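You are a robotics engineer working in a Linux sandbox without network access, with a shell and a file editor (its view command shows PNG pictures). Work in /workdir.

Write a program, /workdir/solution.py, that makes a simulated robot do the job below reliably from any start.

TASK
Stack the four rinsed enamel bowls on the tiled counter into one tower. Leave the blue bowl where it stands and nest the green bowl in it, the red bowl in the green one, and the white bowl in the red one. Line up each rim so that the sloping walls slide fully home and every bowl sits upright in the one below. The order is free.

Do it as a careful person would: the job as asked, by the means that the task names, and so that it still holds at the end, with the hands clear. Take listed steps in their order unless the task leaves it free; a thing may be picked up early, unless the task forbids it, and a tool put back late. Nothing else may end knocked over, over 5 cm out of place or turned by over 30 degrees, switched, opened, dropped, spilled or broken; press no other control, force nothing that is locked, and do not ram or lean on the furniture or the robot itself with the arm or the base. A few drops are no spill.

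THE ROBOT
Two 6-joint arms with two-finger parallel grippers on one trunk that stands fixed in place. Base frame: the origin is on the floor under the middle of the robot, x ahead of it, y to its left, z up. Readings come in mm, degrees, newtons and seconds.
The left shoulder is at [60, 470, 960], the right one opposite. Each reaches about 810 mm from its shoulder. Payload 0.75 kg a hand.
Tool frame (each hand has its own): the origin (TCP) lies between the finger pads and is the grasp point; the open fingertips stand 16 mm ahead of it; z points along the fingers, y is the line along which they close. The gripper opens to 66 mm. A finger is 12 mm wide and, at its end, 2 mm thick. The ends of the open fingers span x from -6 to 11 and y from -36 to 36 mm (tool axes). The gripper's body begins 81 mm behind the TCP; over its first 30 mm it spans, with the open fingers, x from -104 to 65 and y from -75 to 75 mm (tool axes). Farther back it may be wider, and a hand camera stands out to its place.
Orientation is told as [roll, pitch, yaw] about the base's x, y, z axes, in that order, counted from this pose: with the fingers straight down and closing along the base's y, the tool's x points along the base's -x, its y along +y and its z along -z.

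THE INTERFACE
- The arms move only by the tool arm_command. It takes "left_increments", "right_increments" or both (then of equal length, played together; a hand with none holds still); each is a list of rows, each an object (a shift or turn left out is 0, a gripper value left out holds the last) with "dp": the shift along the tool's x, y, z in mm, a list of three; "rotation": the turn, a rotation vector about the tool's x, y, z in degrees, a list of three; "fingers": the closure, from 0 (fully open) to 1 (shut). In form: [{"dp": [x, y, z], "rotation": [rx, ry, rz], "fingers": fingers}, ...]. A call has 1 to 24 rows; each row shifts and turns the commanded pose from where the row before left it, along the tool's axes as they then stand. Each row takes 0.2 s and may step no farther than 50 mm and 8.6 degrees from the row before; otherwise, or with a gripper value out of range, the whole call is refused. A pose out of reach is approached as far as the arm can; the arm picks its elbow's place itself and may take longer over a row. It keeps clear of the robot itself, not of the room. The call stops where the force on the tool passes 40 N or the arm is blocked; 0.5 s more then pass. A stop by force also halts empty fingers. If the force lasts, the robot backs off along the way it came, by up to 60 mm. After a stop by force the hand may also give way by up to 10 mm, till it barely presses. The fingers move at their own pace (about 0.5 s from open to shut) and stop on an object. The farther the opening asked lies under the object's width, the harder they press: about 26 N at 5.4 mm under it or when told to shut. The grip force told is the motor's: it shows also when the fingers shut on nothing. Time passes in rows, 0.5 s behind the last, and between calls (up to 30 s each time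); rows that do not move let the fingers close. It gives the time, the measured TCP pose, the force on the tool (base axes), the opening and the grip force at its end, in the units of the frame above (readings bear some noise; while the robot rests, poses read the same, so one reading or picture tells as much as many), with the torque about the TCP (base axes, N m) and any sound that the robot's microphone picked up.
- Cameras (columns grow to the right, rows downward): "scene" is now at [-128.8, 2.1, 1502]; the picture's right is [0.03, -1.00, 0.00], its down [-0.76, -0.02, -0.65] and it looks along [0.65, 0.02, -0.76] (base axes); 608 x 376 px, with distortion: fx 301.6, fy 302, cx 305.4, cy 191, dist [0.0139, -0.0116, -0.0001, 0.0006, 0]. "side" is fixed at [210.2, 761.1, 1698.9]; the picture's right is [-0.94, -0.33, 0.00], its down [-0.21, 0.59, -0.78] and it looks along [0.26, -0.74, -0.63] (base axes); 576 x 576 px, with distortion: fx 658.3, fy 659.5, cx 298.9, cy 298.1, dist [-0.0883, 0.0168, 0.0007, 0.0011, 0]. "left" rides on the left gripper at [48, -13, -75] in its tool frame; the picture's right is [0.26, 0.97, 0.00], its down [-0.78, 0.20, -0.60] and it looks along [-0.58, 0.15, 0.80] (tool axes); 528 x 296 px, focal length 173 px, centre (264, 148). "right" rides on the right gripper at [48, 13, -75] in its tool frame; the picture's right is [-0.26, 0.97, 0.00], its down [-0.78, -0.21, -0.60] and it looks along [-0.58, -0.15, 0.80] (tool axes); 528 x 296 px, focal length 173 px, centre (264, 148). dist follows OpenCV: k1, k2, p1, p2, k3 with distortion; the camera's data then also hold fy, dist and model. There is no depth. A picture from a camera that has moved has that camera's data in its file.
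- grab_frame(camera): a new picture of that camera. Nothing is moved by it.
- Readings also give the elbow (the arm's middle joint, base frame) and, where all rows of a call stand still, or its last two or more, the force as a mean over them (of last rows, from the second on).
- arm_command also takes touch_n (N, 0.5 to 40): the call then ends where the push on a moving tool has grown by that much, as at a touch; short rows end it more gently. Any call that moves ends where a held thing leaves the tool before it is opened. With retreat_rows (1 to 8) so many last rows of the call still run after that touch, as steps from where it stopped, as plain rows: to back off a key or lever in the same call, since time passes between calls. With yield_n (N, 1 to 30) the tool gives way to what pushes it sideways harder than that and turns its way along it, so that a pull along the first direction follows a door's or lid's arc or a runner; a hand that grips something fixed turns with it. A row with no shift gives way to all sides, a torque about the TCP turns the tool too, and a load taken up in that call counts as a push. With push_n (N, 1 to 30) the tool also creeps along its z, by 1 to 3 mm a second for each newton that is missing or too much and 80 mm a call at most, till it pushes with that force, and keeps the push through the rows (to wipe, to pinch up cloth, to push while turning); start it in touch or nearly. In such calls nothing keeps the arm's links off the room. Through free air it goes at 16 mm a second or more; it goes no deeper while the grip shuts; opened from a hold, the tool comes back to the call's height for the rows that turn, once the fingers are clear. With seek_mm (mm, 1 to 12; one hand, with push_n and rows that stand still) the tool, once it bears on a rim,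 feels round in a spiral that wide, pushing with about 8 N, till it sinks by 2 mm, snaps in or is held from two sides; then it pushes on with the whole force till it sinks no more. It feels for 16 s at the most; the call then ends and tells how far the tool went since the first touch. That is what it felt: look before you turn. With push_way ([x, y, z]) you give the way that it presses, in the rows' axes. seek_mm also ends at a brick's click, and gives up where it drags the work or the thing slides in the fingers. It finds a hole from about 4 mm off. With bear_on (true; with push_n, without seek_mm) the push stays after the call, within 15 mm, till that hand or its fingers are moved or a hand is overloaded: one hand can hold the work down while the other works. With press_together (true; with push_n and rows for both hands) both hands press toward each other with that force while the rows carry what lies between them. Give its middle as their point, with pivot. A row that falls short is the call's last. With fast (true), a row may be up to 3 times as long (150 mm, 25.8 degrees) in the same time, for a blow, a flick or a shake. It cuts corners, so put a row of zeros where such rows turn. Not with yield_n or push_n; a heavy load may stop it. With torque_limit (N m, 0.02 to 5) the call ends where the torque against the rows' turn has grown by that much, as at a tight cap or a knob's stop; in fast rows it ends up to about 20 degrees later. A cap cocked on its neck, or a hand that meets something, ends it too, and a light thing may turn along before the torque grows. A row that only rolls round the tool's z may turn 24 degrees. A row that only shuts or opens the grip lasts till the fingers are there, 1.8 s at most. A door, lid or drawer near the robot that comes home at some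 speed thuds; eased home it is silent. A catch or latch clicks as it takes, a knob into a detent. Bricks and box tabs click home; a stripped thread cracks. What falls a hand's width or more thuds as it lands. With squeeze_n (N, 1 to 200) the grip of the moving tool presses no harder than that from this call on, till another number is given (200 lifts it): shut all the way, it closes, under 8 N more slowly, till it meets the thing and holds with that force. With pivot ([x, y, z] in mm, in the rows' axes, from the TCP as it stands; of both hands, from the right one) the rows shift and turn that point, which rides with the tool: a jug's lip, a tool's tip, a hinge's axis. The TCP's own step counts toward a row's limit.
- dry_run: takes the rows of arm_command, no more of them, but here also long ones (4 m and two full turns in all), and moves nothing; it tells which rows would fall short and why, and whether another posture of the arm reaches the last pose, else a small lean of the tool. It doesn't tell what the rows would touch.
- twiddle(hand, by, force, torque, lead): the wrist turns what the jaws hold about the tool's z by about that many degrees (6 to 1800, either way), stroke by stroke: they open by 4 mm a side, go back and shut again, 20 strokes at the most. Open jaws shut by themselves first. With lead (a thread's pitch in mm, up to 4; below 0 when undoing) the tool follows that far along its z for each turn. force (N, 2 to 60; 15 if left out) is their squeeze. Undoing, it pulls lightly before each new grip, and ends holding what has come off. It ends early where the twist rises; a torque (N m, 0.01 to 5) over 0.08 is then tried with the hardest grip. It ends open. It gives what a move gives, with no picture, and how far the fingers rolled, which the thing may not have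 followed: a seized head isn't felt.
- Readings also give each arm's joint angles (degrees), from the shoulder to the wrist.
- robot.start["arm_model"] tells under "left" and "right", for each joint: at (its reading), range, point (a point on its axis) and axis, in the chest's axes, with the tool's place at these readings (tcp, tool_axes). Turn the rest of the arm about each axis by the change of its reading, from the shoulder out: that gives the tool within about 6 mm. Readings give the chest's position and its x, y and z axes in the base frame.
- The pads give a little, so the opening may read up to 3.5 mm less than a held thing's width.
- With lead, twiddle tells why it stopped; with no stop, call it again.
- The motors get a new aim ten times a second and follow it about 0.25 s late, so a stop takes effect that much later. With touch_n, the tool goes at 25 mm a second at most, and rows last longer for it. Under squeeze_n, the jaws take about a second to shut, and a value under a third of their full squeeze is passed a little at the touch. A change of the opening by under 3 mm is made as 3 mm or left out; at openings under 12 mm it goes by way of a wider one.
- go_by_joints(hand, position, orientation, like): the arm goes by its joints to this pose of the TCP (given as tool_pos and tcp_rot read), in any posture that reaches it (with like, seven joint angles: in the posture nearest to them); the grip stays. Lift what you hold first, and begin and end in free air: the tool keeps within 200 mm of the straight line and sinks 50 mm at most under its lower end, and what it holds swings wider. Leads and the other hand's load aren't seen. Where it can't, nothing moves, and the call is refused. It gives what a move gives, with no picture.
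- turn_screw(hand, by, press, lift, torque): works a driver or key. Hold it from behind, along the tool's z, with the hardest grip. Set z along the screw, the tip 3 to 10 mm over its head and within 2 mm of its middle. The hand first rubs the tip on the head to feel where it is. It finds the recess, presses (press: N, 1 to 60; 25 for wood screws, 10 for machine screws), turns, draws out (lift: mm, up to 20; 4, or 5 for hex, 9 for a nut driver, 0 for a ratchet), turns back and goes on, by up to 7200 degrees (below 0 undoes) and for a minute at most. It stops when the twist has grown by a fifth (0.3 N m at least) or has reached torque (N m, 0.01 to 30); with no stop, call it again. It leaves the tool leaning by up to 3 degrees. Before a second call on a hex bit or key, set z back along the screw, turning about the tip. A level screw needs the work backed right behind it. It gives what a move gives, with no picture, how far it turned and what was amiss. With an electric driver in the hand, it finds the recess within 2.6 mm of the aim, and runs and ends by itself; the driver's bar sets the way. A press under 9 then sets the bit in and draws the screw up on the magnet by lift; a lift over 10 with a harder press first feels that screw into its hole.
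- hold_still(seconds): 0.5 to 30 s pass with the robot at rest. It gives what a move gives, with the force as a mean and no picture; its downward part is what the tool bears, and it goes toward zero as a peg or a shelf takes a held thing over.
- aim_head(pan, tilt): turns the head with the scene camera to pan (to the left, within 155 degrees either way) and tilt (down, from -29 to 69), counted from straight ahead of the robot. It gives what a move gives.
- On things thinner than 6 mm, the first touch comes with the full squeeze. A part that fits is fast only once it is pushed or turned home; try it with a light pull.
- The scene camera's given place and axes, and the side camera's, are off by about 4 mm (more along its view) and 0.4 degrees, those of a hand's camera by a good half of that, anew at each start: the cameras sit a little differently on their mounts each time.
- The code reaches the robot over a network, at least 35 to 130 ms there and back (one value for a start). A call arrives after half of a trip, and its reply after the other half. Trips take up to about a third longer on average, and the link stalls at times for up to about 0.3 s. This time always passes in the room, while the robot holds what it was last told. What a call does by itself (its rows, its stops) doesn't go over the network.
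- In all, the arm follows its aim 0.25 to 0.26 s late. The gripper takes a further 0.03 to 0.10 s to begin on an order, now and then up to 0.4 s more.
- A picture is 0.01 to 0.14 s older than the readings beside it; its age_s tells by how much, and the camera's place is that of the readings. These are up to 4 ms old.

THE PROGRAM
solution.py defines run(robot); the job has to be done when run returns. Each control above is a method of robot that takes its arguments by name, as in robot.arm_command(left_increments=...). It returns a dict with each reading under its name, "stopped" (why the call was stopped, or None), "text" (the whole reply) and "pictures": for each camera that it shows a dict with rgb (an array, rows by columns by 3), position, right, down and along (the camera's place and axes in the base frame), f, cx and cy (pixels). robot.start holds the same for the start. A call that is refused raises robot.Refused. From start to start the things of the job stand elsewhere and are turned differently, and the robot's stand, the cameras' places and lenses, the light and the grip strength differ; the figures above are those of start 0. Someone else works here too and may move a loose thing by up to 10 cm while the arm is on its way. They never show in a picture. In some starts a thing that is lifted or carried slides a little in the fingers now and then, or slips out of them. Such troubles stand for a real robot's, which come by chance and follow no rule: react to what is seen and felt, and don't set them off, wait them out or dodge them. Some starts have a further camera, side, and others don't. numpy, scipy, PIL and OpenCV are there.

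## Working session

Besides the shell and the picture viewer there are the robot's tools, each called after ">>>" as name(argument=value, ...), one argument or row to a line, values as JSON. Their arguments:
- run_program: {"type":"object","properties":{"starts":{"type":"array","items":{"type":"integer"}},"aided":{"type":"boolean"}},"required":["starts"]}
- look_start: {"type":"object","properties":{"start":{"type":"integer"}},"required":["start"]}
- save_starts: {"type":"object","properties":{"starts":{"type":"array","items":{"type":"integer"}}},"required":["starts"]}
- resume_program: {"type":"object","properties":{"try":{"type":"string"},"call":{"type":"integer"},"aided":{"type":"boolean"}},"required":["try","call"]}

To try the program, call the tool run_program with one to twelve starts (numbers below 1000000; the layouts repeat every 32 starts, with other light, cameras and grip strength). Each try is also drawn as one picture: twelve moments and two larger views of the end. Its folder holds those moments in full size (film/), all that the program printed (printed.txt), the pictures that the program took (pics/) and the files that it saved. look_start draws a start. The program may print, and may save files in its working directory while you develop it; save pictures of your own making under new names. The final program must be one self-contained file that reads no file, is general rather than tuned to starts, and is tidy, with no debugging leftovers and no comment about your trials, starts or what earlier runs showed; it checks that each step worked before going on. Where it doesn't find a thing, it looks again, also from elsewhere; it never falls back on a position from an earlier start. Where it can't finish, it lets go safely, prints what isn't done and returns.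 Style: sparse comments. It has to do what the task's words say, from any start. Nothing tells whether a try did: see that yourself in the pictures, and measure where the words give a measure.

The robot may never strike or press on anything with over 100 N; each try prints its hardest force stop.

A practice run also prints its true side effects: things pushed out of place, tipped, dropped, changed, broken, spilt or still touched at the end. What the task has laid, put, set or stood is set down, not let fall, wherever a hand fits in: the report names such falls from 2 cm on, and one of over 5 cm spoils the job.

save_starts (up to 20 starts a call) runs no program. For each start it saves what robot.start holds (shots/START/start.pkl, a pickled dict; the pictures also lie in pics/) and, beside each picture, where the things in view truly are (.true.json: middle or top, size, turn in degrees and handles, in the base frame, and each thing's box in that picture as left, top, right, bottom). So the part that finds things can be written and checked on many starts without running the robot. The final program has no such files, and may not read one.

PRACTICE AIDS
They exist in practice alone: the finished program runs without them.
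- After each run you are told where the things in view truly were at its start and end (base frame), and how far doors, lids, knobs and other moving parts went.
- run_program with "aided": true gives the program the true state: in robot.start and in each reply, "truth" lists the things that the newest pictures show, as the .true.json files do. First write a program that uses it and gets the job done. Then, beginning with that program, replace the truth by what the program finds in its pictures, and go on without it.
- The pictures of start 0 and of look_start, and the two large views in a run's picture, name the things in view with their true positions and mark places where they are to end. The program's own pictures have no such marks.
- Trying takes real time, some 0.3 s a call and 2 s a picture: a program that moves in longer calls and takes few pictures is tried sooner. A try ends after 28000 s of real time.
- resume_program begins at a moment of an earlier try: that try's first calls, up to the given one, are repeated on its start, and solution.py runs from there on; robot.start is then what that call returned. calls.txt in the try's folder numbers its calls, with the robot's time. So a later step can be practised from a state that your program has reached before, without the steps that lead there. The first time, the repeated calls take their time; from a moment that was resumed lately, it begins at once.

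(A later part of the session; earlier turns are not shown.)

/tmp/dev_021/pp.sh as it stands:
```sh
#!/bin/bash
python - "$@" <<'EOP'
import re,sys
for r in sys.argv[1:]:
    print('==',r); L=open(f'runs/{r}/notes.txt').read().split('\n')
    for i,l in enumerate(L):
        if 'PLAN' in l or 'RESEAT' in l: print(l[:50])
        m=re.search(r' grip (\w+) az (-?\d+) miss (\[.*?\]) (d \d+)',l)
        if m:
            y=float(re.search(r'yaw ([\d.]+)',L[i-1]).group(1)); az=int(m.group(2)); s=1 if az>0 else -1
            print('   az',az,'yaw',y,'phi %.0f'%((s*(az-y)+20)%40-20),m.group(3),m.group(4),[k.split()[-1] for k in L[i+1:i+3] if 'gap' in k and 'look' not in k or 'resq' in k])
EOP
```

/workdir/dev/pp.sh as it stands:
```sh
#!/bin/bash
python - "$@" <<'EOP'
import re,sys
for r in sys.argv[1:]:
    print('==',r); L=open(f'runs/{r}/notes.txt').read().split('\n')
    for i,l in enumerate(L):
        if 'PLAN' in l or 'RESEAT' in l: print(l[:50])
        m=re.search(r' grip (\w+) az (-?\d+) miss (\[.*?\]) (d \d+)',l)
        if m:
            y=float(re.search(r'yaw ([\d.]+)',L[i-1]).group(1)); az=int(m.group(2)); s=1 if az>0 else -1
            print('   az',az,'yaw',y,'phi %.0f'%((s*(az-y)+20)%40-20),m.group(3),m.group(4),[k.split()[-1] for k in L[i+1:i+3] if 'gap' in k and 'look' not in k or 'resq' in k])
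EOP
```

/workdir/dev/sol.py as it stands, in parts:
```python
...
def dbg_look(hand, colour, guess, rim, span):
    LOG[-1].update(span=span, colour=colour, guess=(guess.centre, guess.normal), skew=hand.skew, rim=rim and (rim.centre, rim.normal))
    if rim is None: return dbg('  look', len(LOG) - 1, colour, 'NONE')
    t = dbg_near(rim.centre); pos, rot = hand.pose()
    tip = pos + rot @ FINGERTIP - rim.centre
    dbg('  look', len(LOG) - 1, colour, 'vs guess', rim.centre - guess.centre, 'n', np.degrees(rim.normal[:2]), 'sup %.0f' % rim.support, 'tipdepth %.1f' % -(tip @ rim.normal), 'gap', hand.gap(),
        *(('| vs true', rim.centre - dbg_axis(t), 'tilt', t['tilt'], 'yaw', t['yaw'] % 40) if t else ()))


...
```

>>> run_program(
  starts=[97,98,101,134,109,113,114,115,118],
  aided=true,
)

```text
start 97: the program ran to its end; ended at 177 s after 130 calls; force stops 0; side effects: none; picture: runs/022_start97/film.png
truly, at the start (base frame, mm): enamel bowl middle [504.0, -210.0, 951.0], turned 90.0 degrees; enamel bowl top [594.0, -34.0, 924.0], turned 4.0 degrees; enamel bowl middle [519.0, 234.0, 951.0], turned -68.0 degrees; enamel bowl top [504.0, -212.0, 924.0], turned 90.0 degrees; enamel bowl middle [525.0, -457.0, 951.0], turned 79.0 degrees; enamel bowl top [518.0, 236.0, 924.0], turned -68.0 degrees; enamel bowl middle [596.0, -34.0, 951.0], turned 4.0 degrees
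truly, at the end (base frame, mm): enamel bowl middle [591.0, -28.0, 966.0], turned 130.0 degrees; enamel bowl top [592.0, -29.0, 924.0], turned 10.0 degrees; enamel bowl middle [591.0, -32.0, 981.0], turned -110.0 degrees; enamel bowl top [592.0, -29.0, 939.0], turned 130.0 degrees; enamel bowl middle [591.0, -28.0, 996.0], turned 130.0 degrees; enamel bowl top [592.0, -29.0, 954.0], turned -110.0 degrees; pink dish cloth middle [387.0, -734.0, 921.0], its own corners [[283.0, -636.0, 921.0], [287.0, -833.0, 921.0], [486.0, -829.0, 921.0], [481.0, -632.0, 921.0]], 100% lying open; stove oven dial middle [390.0, 657.0, 833.0], turned to 0.0 degrees (shut 0.0, open 260.0); stove front right knob middle [391.0, 814.0, 833.0], turned to 0.0 degrees (shut 0.0, open 160.0)
truly, parts that move: stove oven dial turns from 0 (shut) to 260 (open) degrees: 0 at the start, 0 to 0 on the way, 0 at the end; stove front right knob turns from 0 (shut) to 160 (open) degrees: 0 at the start, 0 to 0 on the way, 0 at the end; left hot plate heat dial turns from 210 (shut) to 0 (open) degrees: 210 at the start, 210 to 210 on the way, 210 at the end; blender speed dial turns from 0 (shut) to 110 (open) degrees: 0 at the start, 0 to 0 on the way, 0 at the end; right hot plate heat dial turns from 210 (shut) to 0 (open) degrees: 210 at the start, 210 to 210 on the way, 210 at the end; dish cabinet right drawer slides from 0 (shut) to 312 (open) mm: 0 at the start, 0 to 0 on the way, 0 at the end; dish cabinet left drawer slides from 0 (shut) to 312 (open) mm: 0 at the start, 0 to 0 on the way, 0 at the end
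All four bowls are nested.

start 98: the program ran to its end; ended at 451 s after 370 calls; force stops 0; side effects: none; picture: runs/022_start98/film.png
truly, at the start (base frame, mm): enamel bowl middle [543.0, -241.0, 951.0], turned 128.0 degrees; enamel bowl top [617.0, 25.0, 924.0], turned -6.0 degrees; enamel bowl middle [508.0, 230.0, 951.0], turned -153.0 degrees; enamel bowl top [544.0, -243.0, 924.0], turned 128.0 degrees; enamel bowl middle [529.0, -478.0, 951.0], turned 11.0 degrees; enamel bowl top [510.0, 231.0, 924.0], turned -153.0 degrees; stove oven dial middle [390.0, 658.0, 833.0], turned to 0.0 degrees (shut 0.0, open 260.0)
truly, at the end (base frame, mm): enamel bowl middle [622.0, 34.0, 966.0], turned 110.0 degrees; enamel bowl top [623.0, 32.0, 924.0], turned -10.0 degrees; enamel bowl middle [620.0, 32.0, 981.0], turned -170.0 degrees; enamel bowl top [623.0, 32.0, 939.0], turned 110.0 degrees; enamel bowl middle [625.0, 31.0, 998.0], turned -50.0 degrees; enamel bowl top [623.0, 32.0, 954.0], turned -170.0 degrees; pink dish cloth middle [387.0, -734.0, 921.0], its own corners [[283.0, -636.0, 921.0], [287.0, -833.0, 921.0], [486.0, -829.0, 921.0], [481.0, -632.0, 921.0]], 100% lying open; stove oven dial middle [390.0, 658.0, 833.0], turned to 0.0 degrees (shut 0.0, open 260.0); stove front right knob middle [390.0, 814.0, 833.0], turned to 0.0 degrees (shut 0.0, open 160.0)
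truly, parts that move: stove oven dial turns from 0 (shut) to 260 (open) degrees: 0 at the start, 0 to 0 on the way, 0 at the end; stove front right knob turns from 0 (shut) to 160 (open) degrees: 0 at the start, 0 to 0 on the way, 0 at the end; right hot plate heat dial turns from 210 (shut) to 0 (open) degrees: 210 at the start, 210 to 210 on the way, 210 at the end; left hot plate heat dial turns from 210 (shut) to 0 (open) degrees: 210 at the start, 210 to 210 on the way, 210 at the end; dish cabinet right drawer slides from 0 (shut) to 312 (open) mm: 0 at the start, 0 to 0 on the way, 0 at the end; blender speed dial turns from 0 (shut) to 110 (open) degrees: 0 at the start, 0 to 0 on the way, 0 at the end; dish cabinet left drawer slides from 0 (shut) to 312 (open) mm: 0 at the start, 0 to 0 on the way, 0 at the end
Setback: the red bowl slid in the fingers.
Setback: no firm grip on the white bowl.
Setback: the white bowl slid in the fingers.
Setback: stopped in row 3 (left hand): the held thing left the tool; the commanded pose is now the measured one.
Setback: stopped in row 1 (left hand): the held thing left the tool; the commanded pose is now the measured one.
All four bowls are nested.

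start 101: the program ran to its end; ended at 270 s after 201 calls; force stops 0; side effects: none; picture: runs/022_start101/film.png
truly, at the start (base frame, mm): enamel bowl middle [523.0, -218.0, 951.0], turned -180.0 degrees; enamel bowl top [606.0, 30.0, 924.0], turned -83.0 degrees; enamel bowl middle [674.0, 258.0, 951.0], turned 2.0 degrees; enamel bowl top [525.0, -218.0, 924.0], turned -180.0 degrees; enamel bowl middle [543.0, -451.0, 951.0], turned -44.0 degrees; enamel bowl top [672.0, 258.0, 924.0], turned 2.0 degrees; pink dish cloth middle [387.0, -734.0, 921.0], its own corners [[283.0, -636.0, 921.0], [287.0, -833.0, 921.0], [486.0, -829.0, 921.0], [481.0, -632.0, 921.0]], 100% lying open; enamel bowl middle [606.0, 28.0, 951.0], turned -83.0 degrees
truly, at the end (base frame, mm): enamel bowl middle [593.0, 1.0, 966.0], turned -148.0 degrees; enamel bowl top [595.0, 3.0, 924.0], turned -68.0 degrees; enamel bowl middle [596.0, 1.0, 981.0], turned -68.0 degrees; enamel bowl top [595.0, 3.0, 939.0], turned -148.0 degrees; enamel bowl middle [597.0, 4.0, 999.0], turned 52.0 degrees; enamel bowl top [595.0, 3.0, 955.0], turned -68.0 degrees; pink dish cloth middle [387.0, -734.0, 921.0], its own corners [[283.0, -636.0, 921.0], [287.0, -833.0, 921.0], [486.0, -829.0, 921.0], [481.0, -632.0, 921.0]], 100% lying open; stove oven dial middle [390.0, 657.0, 833.0], turned to 0.0 degrees (shut 0.0, open 260.0); stove front right knob middle [391.0, 814.0, 833.0], turned to 0.0 degrees (shut 0.0, open 160.0)
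truly, parts that move: stove oven dial turns from 0 (shut) to 260 (open) degrees: 0 at the start, 0 to 0 on the way, 0 at the end; stove front right knob turns from 0 (shut) to 160 (open) degrees: 0 at the start, 0 to 0 on the way, 0 at the end; left hot plate heat dial turns from 210 (shut) to 0 (open) degrees: 210 at the start, 210 to 210 on the way, 210 at the end; blender speed dial turns from 0 (shut) to 110 (open) degrees: 0 at the start, 0 to 0 on the way, 0 at the end; right hot plate heat dial turns from 210 (shut) to 0 (open) degrees: 210 at the start, 210 to 210 on the way, 210 at the end; dish cabinet left drawer slides from 0 (shut) to 312 (open) mm: 0 at the start, 0 to 0 on the way, 0 at the end; dish cabinet right drawer slides from 0 (shut) to 312 (open) mm: 0 at the start, 0 to 0 on the way, 0 at the end
Setback: no firm grip on the white bowl.
All four bowls are nested.

start 134: the program ran to its end; ended at 327 s after 262 calls; force stops 0; side effects: none; picture: runs/022_start134/film.png
truly, at the start (base frame, mm): enamel bowl middle [663.0, -192.0, 951.0], turned 27.0 degrees; enamel bowl top [635.0, 29.0, 924.0], turned -172.0 degrees; enamel bowl middle [556.0, 216.0, 951.0], turned 11.0 degrees; enamel bowl top [661.0, -193.0, 924.0], turned 27.0 degrees; enamel bowl middle [575.0, -403.0, 951.0], turned 176.0 degrees; enamel bowl top [554.0, 216.0, 924.0], turned 11.0 degrees; stove oven dial middle [440.0, 658.0, 833.0], turned to 0.0 degrees (shut 0.0, open 260.0)
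truly, at the end (base frame, mm): enamel bowl middle [622.0, 6.0, 966.0], turned 103.0 degrees; enamel bowl top [623.0, 3.0, 924.0], turned -177.0 degrees; enamel bowl middle [624.0, 2.0, 982.0], turned -57.0 degrees; enamel bowl top [623.0, 3.0, 939.0], turned 103.0 degrees; enamel bowl middle [624.0, 2.0, 1000.0], turned -97.0 degrees; enamel bowl top [623.0, 4.0, 955.0], turned -57.0 degrees; pink dish cloth middle [437.0, -734.0, 921.0], its own corners [[333.0, -636.0, 921.0], [337.0, -833.0, 921.0], [536.0, -829.0, 921.0], [531.0, -632.0, 921.0]], 100% lying open; stove oven dial middle [440.0, 658.0, 833.0], turned to 0.0 degrees (shut 0.0, open 260.0); stove front right knob middle [440.0, 814.0, 833.0], turned to 0.0 degrees (shut 0.0, open 160.0)
truly, parts that move: stove oven dial turns from 0 (shut) to 260 (open) degrees: 0 at the start, 0 to 0 on the way, 0 at the end; left hot plate heat dial turns from 210 (shut) to 0 (open) degrees: 210 at the start, 210 to 210 on the way, 210 at the end; blender speed dial turns from 0 (shut) to 110 (open) degrees: 0 at the start, 0 to 0 on the way, 0 at the end; right hot plate heat dial turns from 210 (shut) to 0 (open) degrees: 210 at the start, 210 to 210 on the way, 210 at the end; dish cabinet left drawer slides from 0 (shut) to 312 (open) mm: 0 at the start, 0 to 0 on the way, 0 at the end; dish cabinet right drawer slides from 0 (shut) to 312 (open) mm: 0 at the start, 0 to 0 on the way, 0 at the end; stove front right knob turns from 0 (shut) to 160 (open) degrees: 0 at the start, 0 to 0 on the way, 0 at the end
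Setback: no firm grip on the green bowl.
Setback: no firm grip on the red bowl.
All four bowls are nested.

start 109: the program ran to its end; ended at 232 s after 185 calls; force stops 0; side effects: none; picture: runs/022_start109/film.png
truly, at the start (base frame, mm): enamel bowl middle [516.0, -195.0, 951.0], turned -97.0 degrees; enamel bowl top [631.0, 86.0, 924.0], turned -10.0 degrees; enamel bowl middle [604.0, 331.0, 951.0], turned -57.0 degrees; enamel bowl top [516.0, -193.0, 924.0], turned -97.0 degrees; enamel bowl middle [541.0, -495.0, 951.0], turned -32.0 degrees; enamel bowl top [603.0, 333.0, 924.0], turned -57.0 degrees; enamel bowl middle [633.0, 85.0, 951.0], turned -10.0 degrees
truly, at the end (base frame, mm): enamel bowl middle [614.0, 85.0, 966.0], turned -42.0 degrees; enamel bowl top [612.0, 86.0, 924.0], turned -2.0 degrees; enamel bowl middle [613.0, 84.0, 981.0], turned -82.0 degrees; enamel bowl top [612.0, 86.0, 939.0], turned -42.0 degrees; enamel bowl middle [614.0, 88.0, 996.0], turned 38.0 degrees; enamel bowl top [612.0, 86.0, 954.0], turned -82.0 degrees; pink dish cloth middle [387.0, -734.0, 921.0], its own corners [[283.0, -636.0, 921.0], [287.0, -833.0, 921.0], [486.0, -829.0, 921.0], [481.0, -632.0, 921.0]], 100% lying open; stove oven dial middle [390.0, 657.0, 833.0], turned to 0.0 degrees (shut 0.0, open 260.0); stove front right knob middle [391.0, 814.0, 833.0], turned to 0.0 degrees (shut 0.0, open 160.0)
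truly, parts that move: stove oven dial turns from 0 (shut) to 260 (open) degrees: 0 at the start, 0 to 0 on the way, 0 at the end; stove front right knob turns from 0 (shut) to 160 (open) degrees: 0 at the start, 0 to 0 on the way, 0 at the end; left hot plate heat dial turns from 210 (shut) to 0 (open) degrees: 210 at the start, 210 to 210 on the way, 210 at the end; right hot plate heat dial turns from 210 (shut) to 0 (open) degrees: 210 at the start, 210 to 210 on the way, 210 at the end; dish cabinet right drawer slides from 0 (shut) to 312 (open) mm: 0 at the start, 0 to 0 on the way, 0 at the end; blender speed dial turns from 0 (shut) to 110 (open) degrees: 0 at the start, 0 to 0 on the way, 0 at the end; dish cabinet left drawer slides from 0 (shut) to 312 (open) mm: 0 at the start, 0 to 0 on the way, 0 at the end
Setback: the white bowl slid in the fingers.
All four bowls are nested.

start 113: the program ran to its end; ended at 228 s after 173 calls; force stops 0; side effects: none; picture: runs/022_start113/film.png
truly, at the start (base frame, mm): enamel bowl middle [522.0, -200.0, 951.0], turned 32.0 degrees; enamel bowl top [641.0, 76.0, 924.0], turned -87.0 degrees; enamel bowl middle [604.0, 309.0, 951.0], turned 112.0 degrees; enamel bowl top [520.0, -201.0, 924.0], turned 32.0 degrees; enamel bowl middle [540.0, -433.0, 951.0], turned 17.0 degrees; enamel bowl middle [641.0, 74.0, 951.0], turned -87.0 degrees
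truly, at the end (base frame, mm): enamel bowl middle [647.0, 78.0, 966.0], turned 78.0 degrees; enamel bowl top [646.0, 76.0, 924.0], turned -82.0 degrees; enamel bowl middle [647.0, 78.0, 981.0], turned 78.0 degrees; enamel bowl top [646.0, 76.0, 939.0], turned 78.0 degrees; enamel bowl middle [647.0, 78.0, 996.0], turned 78.0 degrees; enamel bowl top [646.0, 76.0, 954.0], turned 78.0 degrees; pink dish cloth middle [387.0, -734.0, 921.0], its own corners [[283.0, -636.0, 921.0], [287.0, -833.0, 921.0], [486.0, -829.0, 921.0], [481.0, -632.0, 921.0]], 100% lying open; stove oven dial middle [390.0, 657.0, 833.0], turned to 0.0 degrees (shut 0.0, open 260.0); stove front right knob middle [391.0, 814.0, 833.0], turned to 0.0 degrees (shut 0.0, open 160.0)
truly, parts that move: stove oven dial turns from 0 (shut) to 260 (open) degrees: 0 at the start, 0 to 0 on the way, 0 at the end; stove front right knob turns from 0 (shut) to 160 (open) degrees: 0 at the start, 0 to 0 on the way, 0 at the end; right hot plate heat dial turns from 210 (shut) to 0 (open) degrees: 210 at the start, 210 to 210 on the way, 210 at the end; left hot plate heat dial turns from 210 (shut) to 0 (open) degrees: 210 at the start, 210 to 210 on the way, 210 at the end; dish cabinet right drawer slides from 0 (shut) to 312 (open) mm: 0 at the start, 0 to 0 on the way, 0 at the end; blender speed dial turns from 0 (shut) to 110 (open) degrees: 0 at the start, 0 to 0 on the way, 0 at the end; dish cabinet left drawer slides from 0 (shut) to 312 (open) mm: 0 at the start, 0 to 0 on the way, 0 at the end
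Setback: the red bowl slid in the fingers.
All four bowls are nested.

start 114: the program ran to its end; ended at 275 s after 212 calls; force stops 0; side effects: none; picture: runs/022_start114/film.png
truly, at the start (base frame, mm): enamel bowl middle [504.0, -209.0, 951.0], turned -25.0 degrees; enamel bowl top [571.0, 49.0, 924.0], turned -73.0 degrees; enamel bowl middle [564.0, 262.0, 951.0], turned -155.0 degrees; enamel bowl top [502.0, -208.0, 924.0], turned -25.0 degrees; enamel bowl middle [646.0, -466.0, 951.0], turned -87.0 degrees; enamel bowl top [566.0, 263.0, 924.0], turned -155.0 degrees; stove oven dial middle [390.0, 658.0, 833.0], turned to 0.0 degrees (shut 0.0, open 260.0); enamel bowl middle [572.0, 47.0, 951.0], turned -73.0 degrees
truly, at the end (base frame, mm): enamel bowl middle [573.0, 56.0, 966.0], turned 8.0 degrees; enamel bowl top [570.0, 56.0, 924.0], turned -72.0 degrees; enamel bowl middle [568.0, 56.0, 981.0], turned 168.0 degrees; enamel bowl top [570.0, 56.0, 939.0], turned 8.0 degrees; enamel bowl middle [572.0, 55.0, 997.0], turned -32.0 degrees; enamel bowl top [571.0, 56.0, 954.0], turned 168.0 degrees; pink dish cloth middle [387.0, -734.0, 921.0], its own corners [[283.0, -636.0, 921.0], [287.0, -833.0, 921.0], [486.0, -829.0, 921.0], [481.0, -632.0, 921.0]], 100% lying open; stove oven dial middle [390.0, 658.0, 833.0], turned to 0.0 degrees (shut 0.0, open 260.0); stove front right knob middle [390.0, 814.0, 833.0], turned to 0.0 degrees (shut 0.0, open 160.0)
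truly, parts that move: stove oven dial turns from 0 (shut) to 260 (open) degrees: 0 at the start, 0 to 0 on the way, 0 at the end; stove front right knob turns from 0 (shut) to 160 (open) degrees: 0 at the start, 0 to 0 on the way, 0 at the end; left hot plate heat dial turns from 210 (shut) to 0 (open) degrees: 210 at the start, 210 to 210 on the way, 210 at the end; blender speed dial turns from 0 (shut) to 110 (open) degrees: 0 at the start, 0 to 0 on the way, 0 at the end; right hot plate heat dial turns from 210 (shut) to 0 (open) degrees: 210 at the start, 210 to 210 on the way, 210 at the end; dish cabinet left drawer slides from 0 (shut) to 312 (open) mm: 0 at the start, 0 to 0 on the way, 0 at the end; dish cabinet right drawer slides from 0 (shut) to 312 (open) mm: 0 at the start, 0 to 0 on the way, 0 at the end
Setback: stopped in row 3 (left hand): the held thing left the tool; the commanded pose is now the measured one.
All four bowls are nested.

start 115: the program ran to its end; ended at 376 s after 290 calls; force stops 0; side effects: none; picture: runs/022_start115/film.png
truly, at the start (base frame, mm): enamel bowl middle [598.0, -203.0, 951.0], turned 170.0 degrees; enamel bowl top [609.0, -14.0, 924.0], turned -12.0 degrees; enamel bowl middle [589.0, 273.0, 951.0], turned -45.0 degrees; enamel bowl top [600.0, -203.0, 924.0], turned 170.0 degrees; enamel bowl middle [534.0, -502.0, 951.0], turned -154.0 degrees; enamel bowl top [587.0, 275.0, 924.0], turned -45.0 degrees; pink dish cloth middle [387.0, -734.0, 921.0], its own corners [[283.0, -636.0, 921.0], [287.0, -833.0, 921.0], [486.0, -829.0, 921.0], [481.0, -632.0, 921.0]], 100% lying open; stove oven dial middle [390.0, 658.0, 833.0], turned to 0.0 degrees (shut 0.0, open 260.0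)
truly, at the end (base frame, mm): enamel bowl middle [599.0, -11.0, 966.0], turned -169.0 degrees; enamel bowl top [601.0, -11.0, 924.0], turned -9.0 degrees; enamel bowl middle [601.0, -13.0, 981.0], turned -89.0 degrees; enamel bowl top [601.0, -11.0, 939.0], turned -169.0 degrees; enamel bowl middle [602.0, -13.0, 996.0], turned -49.0 degrees; enamel bowl top [601.0, -11.0, 954.0], turned -89.0 degrees; pink dish cloth middle [387.0, -734.0, 921.0], its own corners [[283.0, -636.0, 921.0], [287.0, -833.0, 921.0], [486.0, -829.0, 921.0], [481.0, -632.0, 921.0]], 100% lying open; stove oven dial middle [390.0, 658.0, 833.0], turned to 0.0 degrees (shut 0.0, open 260.0)
truly, parts that move: stove oven dial turns from 0 (shut) to 260 (open) degrees: 0 at the start, 0 to 0 on the way, 0 at the end; stove front right knob turns from 0 (shut) to 160 (open) degrees: 0 at the start, 0 to 0 on the way, 0 at the end; left hot plate heat dial turns from 210 (shut) to 0 (open) degrees: 210 at the start, 210 to 210 on the way, 210 at the end; blender speed dial turns from 0 (shut) to 110 (open) degrees: 0 at the start, 0 to 0 on the way, 0 at the end; right hot plate heat dial turns from 210 (shut) to 0 (open) degrees: 210 at the start, 210 to 210 on the way, 210 at the end; dish cabinet right drawer slides from 0 (shut) to 312 (open) mm: 0 at the start, 0 to 0 on the way, 0 at the end; dish cabinet left drawer slides from 0 (shut) to 312 (open) mm: 0 at the start, 0 to 0 on the way, 0 at the end
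Setback: the red bowl slid in the fingers.
Setback: stopped in row 3 (left hand): the held thing left the tool; the commanded pose is now the measured one.
Setback: no firm grip on the white bowl.
All four bowls are nested.

start 118: the program ran to its end; ended at 724 s after 640 calls; force stops 0; side effects: none; picture: runs/022_start118/film.png
truly, at the start (base frame, mm): enamel bowl middle [581.0, -191.0, 951.0], turned -20.0 degrees; enamel bowl top [657.0, 60.0, 924.0], turned -55.0 degrees; enamel bowl middle [584.0, 343.0, 951.0], turned -105.0 degrees; enamel bowl top [579.0, -190.0, 924.0], turned -20.0 degrees; enamel bowl middle [653.0, -404.0, 951.0], turned -87.0 degrees; enamel bowl top [585.0, 345.0, 924.0], turned -105.0 degrees; pink dish cloth middle [437.0, -734.0, 921.0], its own corners [[333.0, -636.0, 921.0], [337.0, -833.0, 921.0], [536.0, -829.0, 921.0], [531.0, -632.0, 921.0]], 100% lying open; enamel bowl middle [658.0, 58.0, 951.0], turned -55.0 degrees
truly, at the end (base frame, mm): enamel bowl middle [661.0, 63.0, 966.0], turned -8.0 degrees; enamel bowl top [659.0, 63.0, 924.0], turned -48.0 degrees; enamel bowl middle [657.0, 62.0, 981.0], turned -168.0 degrees; enamel bowl top [659.0, 63.0, 939.0], turned -8.0 degrees; enamel bowl middle [658.0, 61.0, 997.0], turned -128.0 degrees; enamel bowl top [659.0, 63.0, 954.0], turned -168.0 degrees; pink dish cloth middle [437.0, -734.0, 921.0], its own corners [[333.0, -636.0, 921.0], [337.0, -833.0, 921.0], [536.0, -829.0, 921.0], [531.0, -632.0, 921.0]], 100% lying open; stove oven dial middle [440.0, 657.0, 833.0], turned to 0.0 degrees (shut 0.0, open 260.0); stove front right knob middle [441.0, 814.0, 833.0], turned to 0.0 degrees (shut 0.0, open 160.0)
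truly, parts that move: stove oven dial turns from 0 (shut) to 260 (open) degrees: 0 at the start, 0 to 0 on the way, 0 at the end; stove front right knob turns from 0 (shut) to 160 (open) degrees: 0 at the start, 0 to 0 on the way, 0 at the end; left hot plate heat dial turns from 210 (shut) to 0 (open) degrees: 210 at the start, 210 to 210 on the way, 210 at the end; right hot plate heat dial turns from 210 (shut) to 0 (open) degrees: 210 at the start, 210 to 210 on the way, 210 at the end; dish cabinet right drawer slides from 0 (shut) to 312 (open) mm: 0 at the start, 0 to 0 on the way, 0 at the end; blender speed dial turns from 0 (shut) to 110 (open) degrees: 0 at the start, 0 to 0 on the way, 0 at the end; dish cabinet left drawer slides from 0 (shut) to 312 (open) mm: 0 at the start, 0 to 0 on the way, 0 at the end
Setback: no firm grip on the red bowl.
Setback: no firm grip on the red bowl.
Setback: no firm grip on the white bowl.
Setback: no firm grip on the white bowl.
Setback: no firm grip on the white bowl.
Setback: no firm grip on the white bowl.
Setback: no firm grip on the white bowl.
All four bowls are nested.
```

```bash
cd /workdir && dev/pp.sh 022_start118 022_start134 022_start101 022_start115 | cut -c1-120
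```

```text
== 022_start118
  9.1 PLAN green right lean 35 dist 614 relay [526
   az 75 yaw 20.0 phi 15 [ 0.6 -0.9 -0.7] d 474 ['6.2']
   az 91 yaw 20.0 phi -9 [ 2.2 -1.5 -0.5] d 481 ['3.1']
 41.0 PLAN green left lean 51 dist 715 relay None 
   az -113 yaw 5.0 phi -2 [ 1.7  1.6 -0.2] d 553 ['5.1']
   az -90 yaw 4.0 phi 14 [-0.8 -1.6 -0.3] d 567 ['7.4']
   az -104 yaw 3.0 phi -13 [2.  0.6 0.7] d 556 ['8.6']
   az -118 yaw 4.0 phi 2 [ 1.5 -0.9 -0.1] d 556 ['3.9']
106.4 PLAN red left lean 53 dist 721 relay None fr
   az -59 yaw 15.0 phi -6 [0.1 0.6 0.5] d 395 ['8.6']
   az -73 yaw 11.0 phi 4 [ 3.5  2.7 -0.2] d 384 ['4.3']
   az -50 yaw 10.0 phi -20 [ 1.4  0.  -0.2] d 413 ['9.4']
   az -65 yaw 12.0 phi -3 [2.9 2.6 0.7] d 393 ['7.0']
   az -41 yaw 10.0 phi 11 [0.2 0.1 0.8] d 434 ['5.9']
   az -57 yaw 7.0 phi -16 [1.1 1.7 0.6] d 403 ['9.8']
168.3 PLAN red left lean 53 dist 721 relay None fr
   az -33 yaw 7.0 phi 0 [ 0.  -0.4 -0.1] d 456 ['6.2']
   az -49 yaw 4.0 phi 13 [0.2 2.6 0.3] d 418 ['8.2']
   az -64 yaw 3.0 phi -13 [ 3.5  1.6 -0.5] d 397 ['9.8']
   az -40 yaw 3.0 phi 3 [ 1.6  0.2 -0.1] d 442 ['4.3']
   az -56 yaw 0.0 phi 16 [3.3 1.5 0.9] d 412 ['9.8']
   az -70 yaw 0.0 phi -10 [ 3.8  1.7 -0.3] d 395 ['9.0']
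229.3 PLAN red left lean 53 dist 721 relay None fr
   az -46 yaw 0.0 phi 6 [ 0.3 -0.  -0.6] d 431 ['3.9']
271.5 PLAN white right lean 39 dist 627 relay [526
   az 57 yaw 33.0 phi -16 [ 0.5 -2.7 -0.4] d 466 ['6.2']
   az 73 yaw 28.0 phi 5 [-0.2 -0.4  0.3] d 476 ['3.1']
306.4 PLAN white left lean 54 dist 721 relay None 
   az -110 yaw 7.0 phi -3 [0.6 0.2 1.2] d 533 ['7.0']
   az -85 yaw 5.0 phi 10 [ 0.7 -1.5  0.5] d 561 ['7.0']
   az -101 yaw 2.0 phi -17 [-0.4 -0.  -0.3] d 537 ['9.8']
   az -114 yaw 1.0 phi -5 [3.5 1.6 0. ] d 533 ['8.2']
   az -90 yaw 39.0 phi 9 [1.7 0.  0. ] d 552 ['7.0']
   az -105 yaw 37.0 phi -18 [3.7 1.6 0.7] d 533 ['9.8']
369.9 PLAN white left lean 54 dist 721 relay None 
   az -82 yaw 38.0 phi 0 [1.7 1.8 0.4] d 563 ['4.3']
   az -97 yaw 36.0 phi 13 [ 2.7  1.  -0.1] d 540 ['9.8']
   az -112 yaw 35.0 phi -13 [3.5 0.3 1. ] d 532 ['9.4']
   az -88 yaw 35.0 phi 3 [ 1.5 -1.1  0.3] d 554 ['4.3']
   az -103 yaw 32.0 phi 15 [-1.6 -0.1  1.2] d 535 ['8.2']
   az -80 yaw 31.0 phi -9 [ 1.1 -0.7  0.6] d 572 ['8.6']
432.8 PLAN white left lean 54 dist 721 relay None 
   az -94 yaw 30.0 phi 4 [ 4.1  1.3 -0.7] d 546 ['5.1']
   az -110 yaw 28.0 phi 18 [3.9 0.6 0.6] d 534 ['9.4']
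   az -86 yaw 31.0 phi -3 [ 2.8 -1.3 -0.6] d 562 ['6.6']
   az -102 yaw 29.0 phi 11 [ 0.1 -0.4  0.6] d 540 ['6.2']
   az -116 yaw 26.0 phi -18 [1.6 2.1 0.2] d 536 ['9.8']
   az -92 yaw 27.0 phi -1 [ 3.6 -1.3 -0.7] d 554 ['6.2']
496.6 PLAN white left lean 54 dist 721 relay None 
   az -107 yaw 23.0 phi 10 [ 0.4 -1.6 -1.5] d 538 ['6.2']
   az -84 yaw 16.0 phi -20 [1.7 1.8 0.8] d 563 ['9.4']
   az -100 yaw 18.0 phi -2 [0.  1.3 0.4] d 540 ['6.2']
   az -114 yaw 15.0 phi 9 [2.4 1.  1. ] d 531 ['7.4']
   az -90 yaw 14.0 phi -16 [1.3 2.4 1. ] d 552 ['9.4']
   az -106 yaw 16.0 phi 2 [ 2.1  1.6 -2.2] d 530 ['5.9']
566.7 PLAN white left lean 54 dist 721 relay None 
   az -81 yaw 12.0 phi 13 [ 3.6  0.7 -0.3] d 562 ['8.6']
   az -96 yaw 17.0 phi -7 [ 2.3  1.4 -3.3] d 541 ['9.4']
   az -112 yaw 13.0 phi 5 [2.  1.2 0.3] d 527 ['4.3']
   az -88 yaw 7.0 phi 15 [ 3.3 -3.  -0.1] d 551 ['10.5']
   az -104 yaw 7.0 phi -9 [ 0.2  0.8 -0.9] d 531 ['9.4']
   az -118 yaw 4.0 phi 2 [2.9 2.  0.5] d 528 ['4.3']
635.0 PLAN white left lean 54 dist 721 relay None 
   az -93 yaw 2.0 phi 15 [-0.6 -1.2 -0.6] d 540 ['9.0']
   az -108 yaw 39.0 phi -13 [ 2.6  0.7 -1.9] d 526 ['10.1']
   az -85 yaw 37.0 phi 2 [1.  0.9 0.8] d 552 ['4.3']
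   az -100 yaw 35.0 phi 15 [2.2 0.7 1.1] d 530 ['9.0']
   az -115 yaw 35.0 phi -10 [2.2 0.3 1.1] d 525 ['8.6']
   az -91 yaw 34.0 phi 5 [1.7 1.5 1.1] d 543 ['3.5']
== 022_start134
  9.0 PLAN green right lean 56 dist 758 relay None
   az 70 yaw 27.0 phi 3 [-2.4 -1.   1.1] d 505 ['8.8']
   az 45 yaw 33.0 phi 12 [-0.6  3.5  0.6] d 546 ['7.0']
   az 60 yaw 39.0 phi -19 [-1.7  1.6  0.5] d 517 ['9.1']
   az 74 yaw 3.0 phi -9 [-1.9  0.2 -0.9] d 500 ['7.3']
   az 49 yaw 10.0 phi -1 [-1.1  2.6  0.5] d 542 ['4.4']
   az 63 yaw 17.0 phi 6 [-0.6 -0.   0.1] d 515 ['5.7']
 71.9 PLAN green right lean 56 dist 757 relay None
   az 78 yaw 23.0 phi 15 [-3.4  1.2  0.1] d 500 ['8.6']
   az 54 yaw 29.0 phi -15 [ 0.3  1.7 -0.4] d 533 ['8.6']
   az 69 yaw 34.0 phi -5 [-0.8  0.5  0. ] d 508 ['5.7']
   az 83 yaw 0.0 phi 3 [-2.6  0.6  0.6] d 495 ['3.6']
152.2 PLAN red left lean 55 dist 735 relay None fr
   az -73 yaw 11.0 phi 4 [ 0.4  0.5 -0.4] d 392 ['4.4']
   az -47 yaw 5.0 phi 12 [ 2.  -0.1 -1.1] d 446 ['9.1']
   az -62 yaw 4.0 phi -14 [2.  0.8 0.7] d 412 ['9.1']
   az -78 yaw 3.0 phi 1 [0.5 0.3 0.2] d 386 ['5.5']
   az -54 yaw 39.0 phi 13 [ 2.2 -0.4 -0.9] d 428 ['9.4']
   az -70 yaw 39.0 phi -11 [ 0.8 -0.2 -0.6] d 396 ['9.6']
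216.3 PLAN red left lean 55 dist 735 relay None fr
   az -45 yaw 36.0 phi 1 [ 2.1 -2.1 -0.1] d 454 ['3.9']
260.2 PLAN white right lean 56 dist 745 relay None
   az 57 yaw 16.0 phi 1 [-1.   1.7 -2.8] d 361 ['6.0']
   az 32 yaw 27.0 phi 5 [-2.5  0.5 -0.4] d 397 ['3.4']
== 022_start101
  9.2 PLAN green right lean 55 dist 737 relay None
   az 75 yaw 20.0 phi 15 [ 0.1 -1.3 -0.5] d 371 ['8.0']
   az 50 yaw 22.0 phi -12 [ 0.  -2.2 -0.5] d 420 ['8.4']
   az 66 yaw 25.0 phi 1 [ 0.2 -1.9 -0. ] d 382 ['3.6']
 95.0 PLAN red left lean 53 dist 719 relay None fr
   az -65 yaw 2.0 phi -13 [ 1.3  1.6 -0.6] d 480 ['8.4']
   az -41 yaw 38.0 phi -1 [-0. -0.  0.] d 526 ['4.0']
149.4 PLAN white right lean 54 dist 721 relay None
   az 50 yaw 36.0 phi 14 [-1.8 -2.3 -0.1] d 322 ['7.1']
   az 24 yaw 39.0 phi -15 [-1.8 -0.8 -0.3] d 374 ['8.8']
   az 40 yaw 1.0 phi -1 [-0.8 -0.3  0.4] d 334 ['5.0']
   az 54 yaw 6.0 phi 8 [-1.  -1.7 -0.8] d 313 ['4.2']
   az 30 yaw 12.0 phi 18 [-1.  -2.1 -0.2] d 352 ['9.0']
213.4 PLAN white right lean 54 dist 721 relay None
   az 46 yaw 12.0 phi -6 [-0.7 -1.7 -0.1] d 318 ['7.3']
   az 21 yaw 16.0 phi 5 [-0.4 -0.7 -0.2] d 376 ['3.6']
== 022_start115
  9.1 PLAN green right lean 53 dist 723 relay None
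   az 72 yaw 10.0 phi -18 [-0.2  0.   0.6] d 437 ['8.5']
   az 49 yaw 12.0 phi -3 [ 0.3 -1.4  0.1] d 482 ['4.0']
 67.8 RESEAT right 52
   az 108 yaw 29.0 phi -1 [-1.6  0.4 -0.9] d 545 ['3.5']
129.3 PLAN red left lean 55 dist 735 relay None fr
   az -65 yaw 35.0 phi -20 [ 2.2 -0.1 -0.5] d 405 ['8.0']
   az -41 yaw 39.0 phi 0 [ 0.3 -2.3 -0.1] d 449 ['3.0']
170.1 PLAN red left lean 55 dist 735 relay None fr
   az -61 yaw 19.0 phi 0 [ 1.2  0.5 -0.4] d 486 ['3.2']
193.3 PLAN red left lean 55 dist 735 relay None fr
   az -62 yaw 28.0 phi 10 [ 2.1  1.2 -0.4] d 455 ['8.5']
   az -76 yaw 32.0 phi -12 [ 0.1 -0.3 -0.4] d 430 ['10.2']
   az -52 yaw 27.0 phi -1 [ 1.7  0.6 -0.1] d 474 ['3.0']
257.4 PLAN white right lean 54 dist 724 relay None
   az 45 yaw 6.0 phi -1 [ 2.1 -0.4 -0.1] d 311 ['4.2']
   az 20 yaw 11.0 phi 9 [ 1.4 -1.1  0.1] d 359 ['6.0']
   az 37 yaw 15.0 phi -18 [ 2.  -1.3  0.2] d 326 ['9.0']
   az 11 yaw 17.0 phi -6 [ 2.2 -0.1  0.5] d 389 ['5.8']
   az 27 yaw 20.0 phi 7 [ 2.1 -0.6  0.5] d 349 ['4.5']
   az 43 yaw 24.0 phi 19 [ 1.7 -2.6 -0.2] d 320 ['9.2']
319.6 PLAN white right lean 54 dist 724 relay None
   az 19 yaw 25.0 phi -6 [ 1.4 -1.6 -0.1] d 370 ['5.8']
   az 34 yaw 29.0 phi 5 [ 1.1 -0.3  0.7] d 336 ['3.2']
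```

```bash
cd /workdir && cat dev/t_pinch.py; cat > dev/t_pinch2.py <<'EOF'
import re,sys,glob,numpy as np
def load(pref):
    rows=[]
    for f in sorted(glob.glob('runs/*/notes.txt')):
        if not any(f.startswith('runs/'+p) for p in pref): continue
        L=open(f).read().split('\n'); lean=0; tower=False; last=None
        for i,l in enumerate(L):
            m=re.search(r'PLAN \w+ \w+ lean (\d+)',l)
            if m: lean=int(m.group(1)); tower=False; last=None
            if 'RESEAT' in l: tower=True; lean=int(l.split()[-1]); last=None
            m=re.search(r' grip (\w+) az (-?\d+) miss \[(.*?)\] (d \d+)',l)
            if m and 'pinch gap' in L[i+1]:
                y=re.search(r'yaw ([\d.]+)',L[i-1])
                if not y: continue
                y=float(y.group(1)); az=int(m.group(2)); s=1 if ('right' in [k for k in L[:i] if 'PLAN' in k or 'RESEAT' in k][-1]) else -1
                miss=np.array(m.group(3).split(),float); a=np.radians(az)
                row=dict(run=f[5:-10],lean=lean,tower=tower,phi=(s*(az-y)+20)%40-20,gap=float(L[i+1].split()[-1]),y=y,s=s,rad=miss[0]*np.cos(a)+miss[1]*np.sin(a),z=miss[2],tan=s*(miss[0]*np.sin(a)-miss[1]*np.cos(a)),dy=None)
                if last: last['dy']=s*((y-last['y']+20)%40-20)
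                rows.append(row); last=row
    return rows
if __name__=='__main__':
  for name,pref in (('old',['018','019','020','021']),('new',sys.argv[1:])):
    R=[r for r in load(pref) if not r['tower']]
    for lo,hi in ((0,40),(40,50),(50,60)):
        S=[r for r in R if lo<=r['lean']<hi]
        if not S: continue
        print(name,lo,hi,'n',len(S),'ok %.2f'%np.mean([r['gap']<4.2 for r in S]),'turn %.1f'%np.mean([r['dy'] for r in S if r['dy'] is not None]))
        print('    ',' '.join('%d:%s'%(b,'/'.join('%.1f'%x for x in np.percentile([r['gap'] for r in S if b<=r['phi']<b+4],[20,80]))+'(%d)'%len([r for r in S if b<=r['phi']<b+4])) for b in range(-20,20,4) if any(b<=r['phi']<b+4 for r in S)))
EOF
python dev/t_pinch2.py 022
```

```text
import re,glob,numpy as np
rows=[]
for f in sorted(glob.glob('runs/01[3-9]_*/notes.txt')+glob.glob('runs/02*/notes.txt')):
    L=open(f).read().split('\n'); side=lean=None
    for i,l in enumerate(L):
        m=re.search(r'PLAN \w+ (\w+) lean (\d+)',l)
        if m: side,lean=m.group(1),int(m.group(2))
        if 'RESEAT' in l: side=None
        m=re.search(r' grip (\w+) az (-?\d+)',l)
        if m and side and 'pinch gap' in L[i+1]:
            y=re.search(r'yaw ([\d.]+)',L[i-1])
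            if not y: continue
            y2=next((re.search(r'yaw ([\d.]+)',k) for k in L[i+2:i+4] if 'look' in k and 'yaw' in k),None)
            s=1 if side=='right' else -1
            az=int(m.group(2)); y=float(y.group(1)); gap=float(L[i+1].split()[-1])
            d=((float(y2.group(1))-y+20)%40-20) if y2 else np.nan
            rows.append((s,lean,(s*(az-y)+20)%40-20,gap,s*d))
R=np.array(rows); np.save('/tmp/pinch.npy',R)
print(len(R))
for lo,hi in((30,42),(42,49),(49,60)):
    S=R[(R[:,1]>=lo)&(R[:,1]<hi)]
    print('lean',lo,hi,'n',len(S),'ok %.2f'%(S[:,3]<4.2).mean(), '<5: %.2f'%(S[:,3]<5).mean())
    for p in range(-20,20,4):
        T=S[(S[:,2]>=p)&(S[:,2]<p+4)]
        print('  %3d'%p,' '.join('%.1f(%+.0f)'%(g,d) for g,d in sorted(T[:,3:].tolist())))
old 0 40 n 53 ok 0.60 turn -1.9
     -20:4.8/7.4(6) -16:3.4/5.3(6) -12:4.3/6.4(3) -8:3.2/3.6(7) -4:3.1/3.6(4) 0:3.0/3.2(7) 4:3.1/3.3(9) 8:3.1/4.4(3) 12:5.6/6.7(6) 16:7.3/7.5(2)
old 40 50 n 96 ok 0.70 turn 0.0
     -20:4.9/7.3(5) -16:5.5/7.4(12) -12:3.3/5.0(7) -8:3.2/3.8(9) -4:3.0/3.5(20) 0:3.0/3.3(13) 4:3.1/3.4(11) 8:3.3/5.5(5) 12:3.8/7.0(11) 16:7.4/7.6(3)
old 50 60 n 123 ok 0.31 turn 4.3
     -20:9.0/9.1(7) -16:8.4/9.2(6) -12:7.3/9.4(9) -8:4.2/8.0(12) -4:3.1/6.8(12) 0:3.4/5.7(22) 4:3.2/3.9(14) 8:3.2/6.1(12) 12:6.5/8.3(14) 16:7.6/9.2(15)
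new 0 40 n 15 ok 0.60 turn -2.2
     -20:6.5/6.6(2) -16:4.7/5.8(2) -12:3.1/3.1(1) 0:3.1/3.2(3) 4:3.1/3.2(4) 8:3.2/3.2(1) 12:6.4/6.9(2)
new 40 50 n 14 ok 0.71 turn 0.5
     -16:7.6/8.3(2) -8:4.2/4.2(1) -4:3.2/3.2(2) 0:3.2/3.3(6) 4:3.1/3.1(1) 8:3.2/3.2(1) 12:5.1/5.1(1)
new 50 60 n 134 ok 0.19 turn 2.7
     -20:9.0/9.6(13) -16:8.6/9.8(10) -12:7.4/9.4(10) -8:5.7/8.5(12) -4:4.0/6.6(16) 0:3.6/5.8(22) 4:3.4/4.4(16) 8:5.4/7.0(13) 12:7.8/9.2(14) 16:9.0/9.5(8)
```

```bash
cd /workdir && for r in 98 109 113 114 115; do echo == $r; grep -n -B4 -A1 -E "TROUBLE (the .* slid|stopped)" runs/022_start$r/notes.txt | grep -v -E "survey|tower check" | sed -E 's/ +/ /g; s/\[ /[/g; s/vs guess/g/; s/tipdepth/dep/; s/vs true/t/' | cut -c1-190; done
```

```text
== 98
76-134.1 pinch gap 3.9
77-135.3 look 33 red g [-0.8 -1.5 -1.1] n [-2.2 -1.7] sup 61 dep 12.2 gap 3.5 | t [0.2 -0.4 -11.9] tilt 4 yaw 5.0
79-136.8 look 35 red g [-10.1 8.5 -18.2] n [3.5 -24.4] sup 42 dep 19.2 gap 10.9 | t [-15.1 4. -14.3] tilt 12 yaw 7.0
80:136.8 TROUBLE the red bowl slid in the fingers
81-138.1 stage 45 lag [-0.7 2.2 -2.9] off [-0.4 2.3 41.8] [-10.2, 7.3, -3.1] d 413 J [-45.3 36.9 -95.2]
--
173-314.1 pinch gap 3.9
174-315.2 look 77 white g [-4.2 -0.1 -2.6] n [-2. -1.3] sup 53 dep 11.2 gap 3.5 | t [-1. -2.2 -6.5] tilt 4 yaw 4.0
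176-316.5 look 79 white g [23.4 -32.4 -48.6] n [-1.8 -10.3] sup 48 dep -21.4 gap 8.6 | t [19.1 -34.9 -42.2] tilt 8 yaw 9.0
177:316.5 TROUBLE the white bowl slid in the fingers
178-317.7 stage 45 lag [-2.5 -1.4 -13.2] off [-2.9 -1.2 30.6] [-7.6, 9.5, -4.6] d 539 J [-24.1 35.1 -128.5]
--
207-379.7 look 92 white g [-3.4 -2.7 -2.2] n [-1.5 -2.2] sup 62 dep 10.1 gap 3.1 | t [0.2 -1.8 -11.8] tilt 4 yaw 26.0
209-381.1 look 94 white g [-1.3 0.7 0.3] n [0.8 -2.5] sup 62 dep 10.6 gap 3.1 | t [0.3 -2.1 -9.9] tilt 3 yaw 27.0
210-383.6 STOP [493.1 -6.9 1078.5] 0.0 19.7 [-3.1, 5.9, -3.7]
211:383.6 TROUBLE stopped in row 3 (left hand): the held thing left the tool; the commanded pose is now the measured one
212-384.5 STOP [492.9 -6.4 1079.2] 0.0 19.9 [-2.7, 4.8, -1.8]
213:384.5 TROUBLE stopped in row 1 (left hand): the held thing left the tool; the commanded pose is now the measured one
== 109
105-174.6 look 47 white g [0.7 -0.2 0.6] n [0. 0.1] sup 79 dep 7.8 gap 40.0 | t [2.1 4.1 0.3] tilt 0 yaw 12.0
106-175.8 grip white az -110 miss [1.3 1.1 0.1] d 527 J [-22.2 30.1 -129.1]
107-177.1 pinch gap 3.2
108-178.3 look 48 white g [-3.4 2.4 -12.6] n [-3.3 -5.9] sup 52 dep 6.9 gap 5.3 | t [0.4 0.7 -0.3] tilt 7 yaw 7.0
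109:178.3 TROUBLE the white bowl slid in the fingers
110-179.7 stage 45 lag [-1.3 1.8 -18.6] off [-1.1 1.8 25.5] [-6.6, 6.5, -8.0] d 545 J [-7.6 38.2 -139.1]
== 113
60-100.6 pinch gap 4.0
61-101.8 look 25 red g [4.9 4.8 2.3] n [1.8 -3.1] sup 46 dep 17.4 gap 3.6 | t [-3.7 -6.8 4.6] tilt 3 yaw 38.0
63-103.7 look 27 red g [4.2 2.1 -24.5] n [15. -13.4] sup 40 dep 16.0 gap 3.6 | t [3.1 -13.3 2.6] tilt 19 yaw 31.0
64:103.7 TROUBLE the red bowl slid in the fingers
65-105.2 stage 45 lag [-2.1 4.1 -5. ] off [-2. 4.2 39.6] [-9.4, 6.5, -2.5] d 478 J [-49.8 56.2 -76.8]
== 114
117-222.3 pinch gap 3.2
118-223.4 look 53 white g [-1.6 -1.1 -1.6] n [-0.9 -3.1] sup 51 dep 13.6 gap 3.2 | t [-1.3 -4.8 -1.4] tilt 3 yaw 8.0
120-225.8 STOP [488.5 -27.1 1079.3] 0.0 23.5 [-11.4, 15.8, -8.9]
121:225.8 TROUBLE stopped in row 3 (left hand): the held thing left the tool; the commanded pose is now the measured one
== 115
90-152.4 look 35 red g [0.6 -1.6 -5.5] n [4.3 -2.8] sup 45 dep 10.4 gap 3.0 | t [2.3 7.3 -3.6] tilt 5 yaw 39.0
92-154.7 look 37 red g [0.5 -0.6 -6. ] n [-0.4 -4. ] sup 40 dep 7.6 gap 3.0 | t [0.8 7.2 -1.7] tilt 5 yaw 20.0
93-156.5 look 38 red g [0.3 0.4 -0.8] n [1.4 -2.4] sup 45 dep 6.6 gap 3.0 | t [2.8 6.6 -2.1] tilt 2 yaw 20.0
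94:156.5 TROUBLE the red bowl slid in the fingers
95-159.0 stage 45 lag [-0. -0.4 1.2] off [0. -0.3 45.9] [1.7, -2.3, 5.3] d 493 J [-54. 54.7 -76.4]
--
108-182.6 pinch gap 3.2
109-183.6 look 43 red g [0.2 1.5 -2.1] n [3. -4.] sup 47 dep 14.5 gap 3.0 | t [5.4 6.5 -4.3] tilt 5 yaw 18.0
111-185.9 STOP [570.4 216.9 1070.8] 0.0 25.3 [4.8, -3.4, 1.8]
112:185.9 TROUBLE stopped in row 3 (left hand): the held thing left the tool; the commanded pose is now the measured one
```

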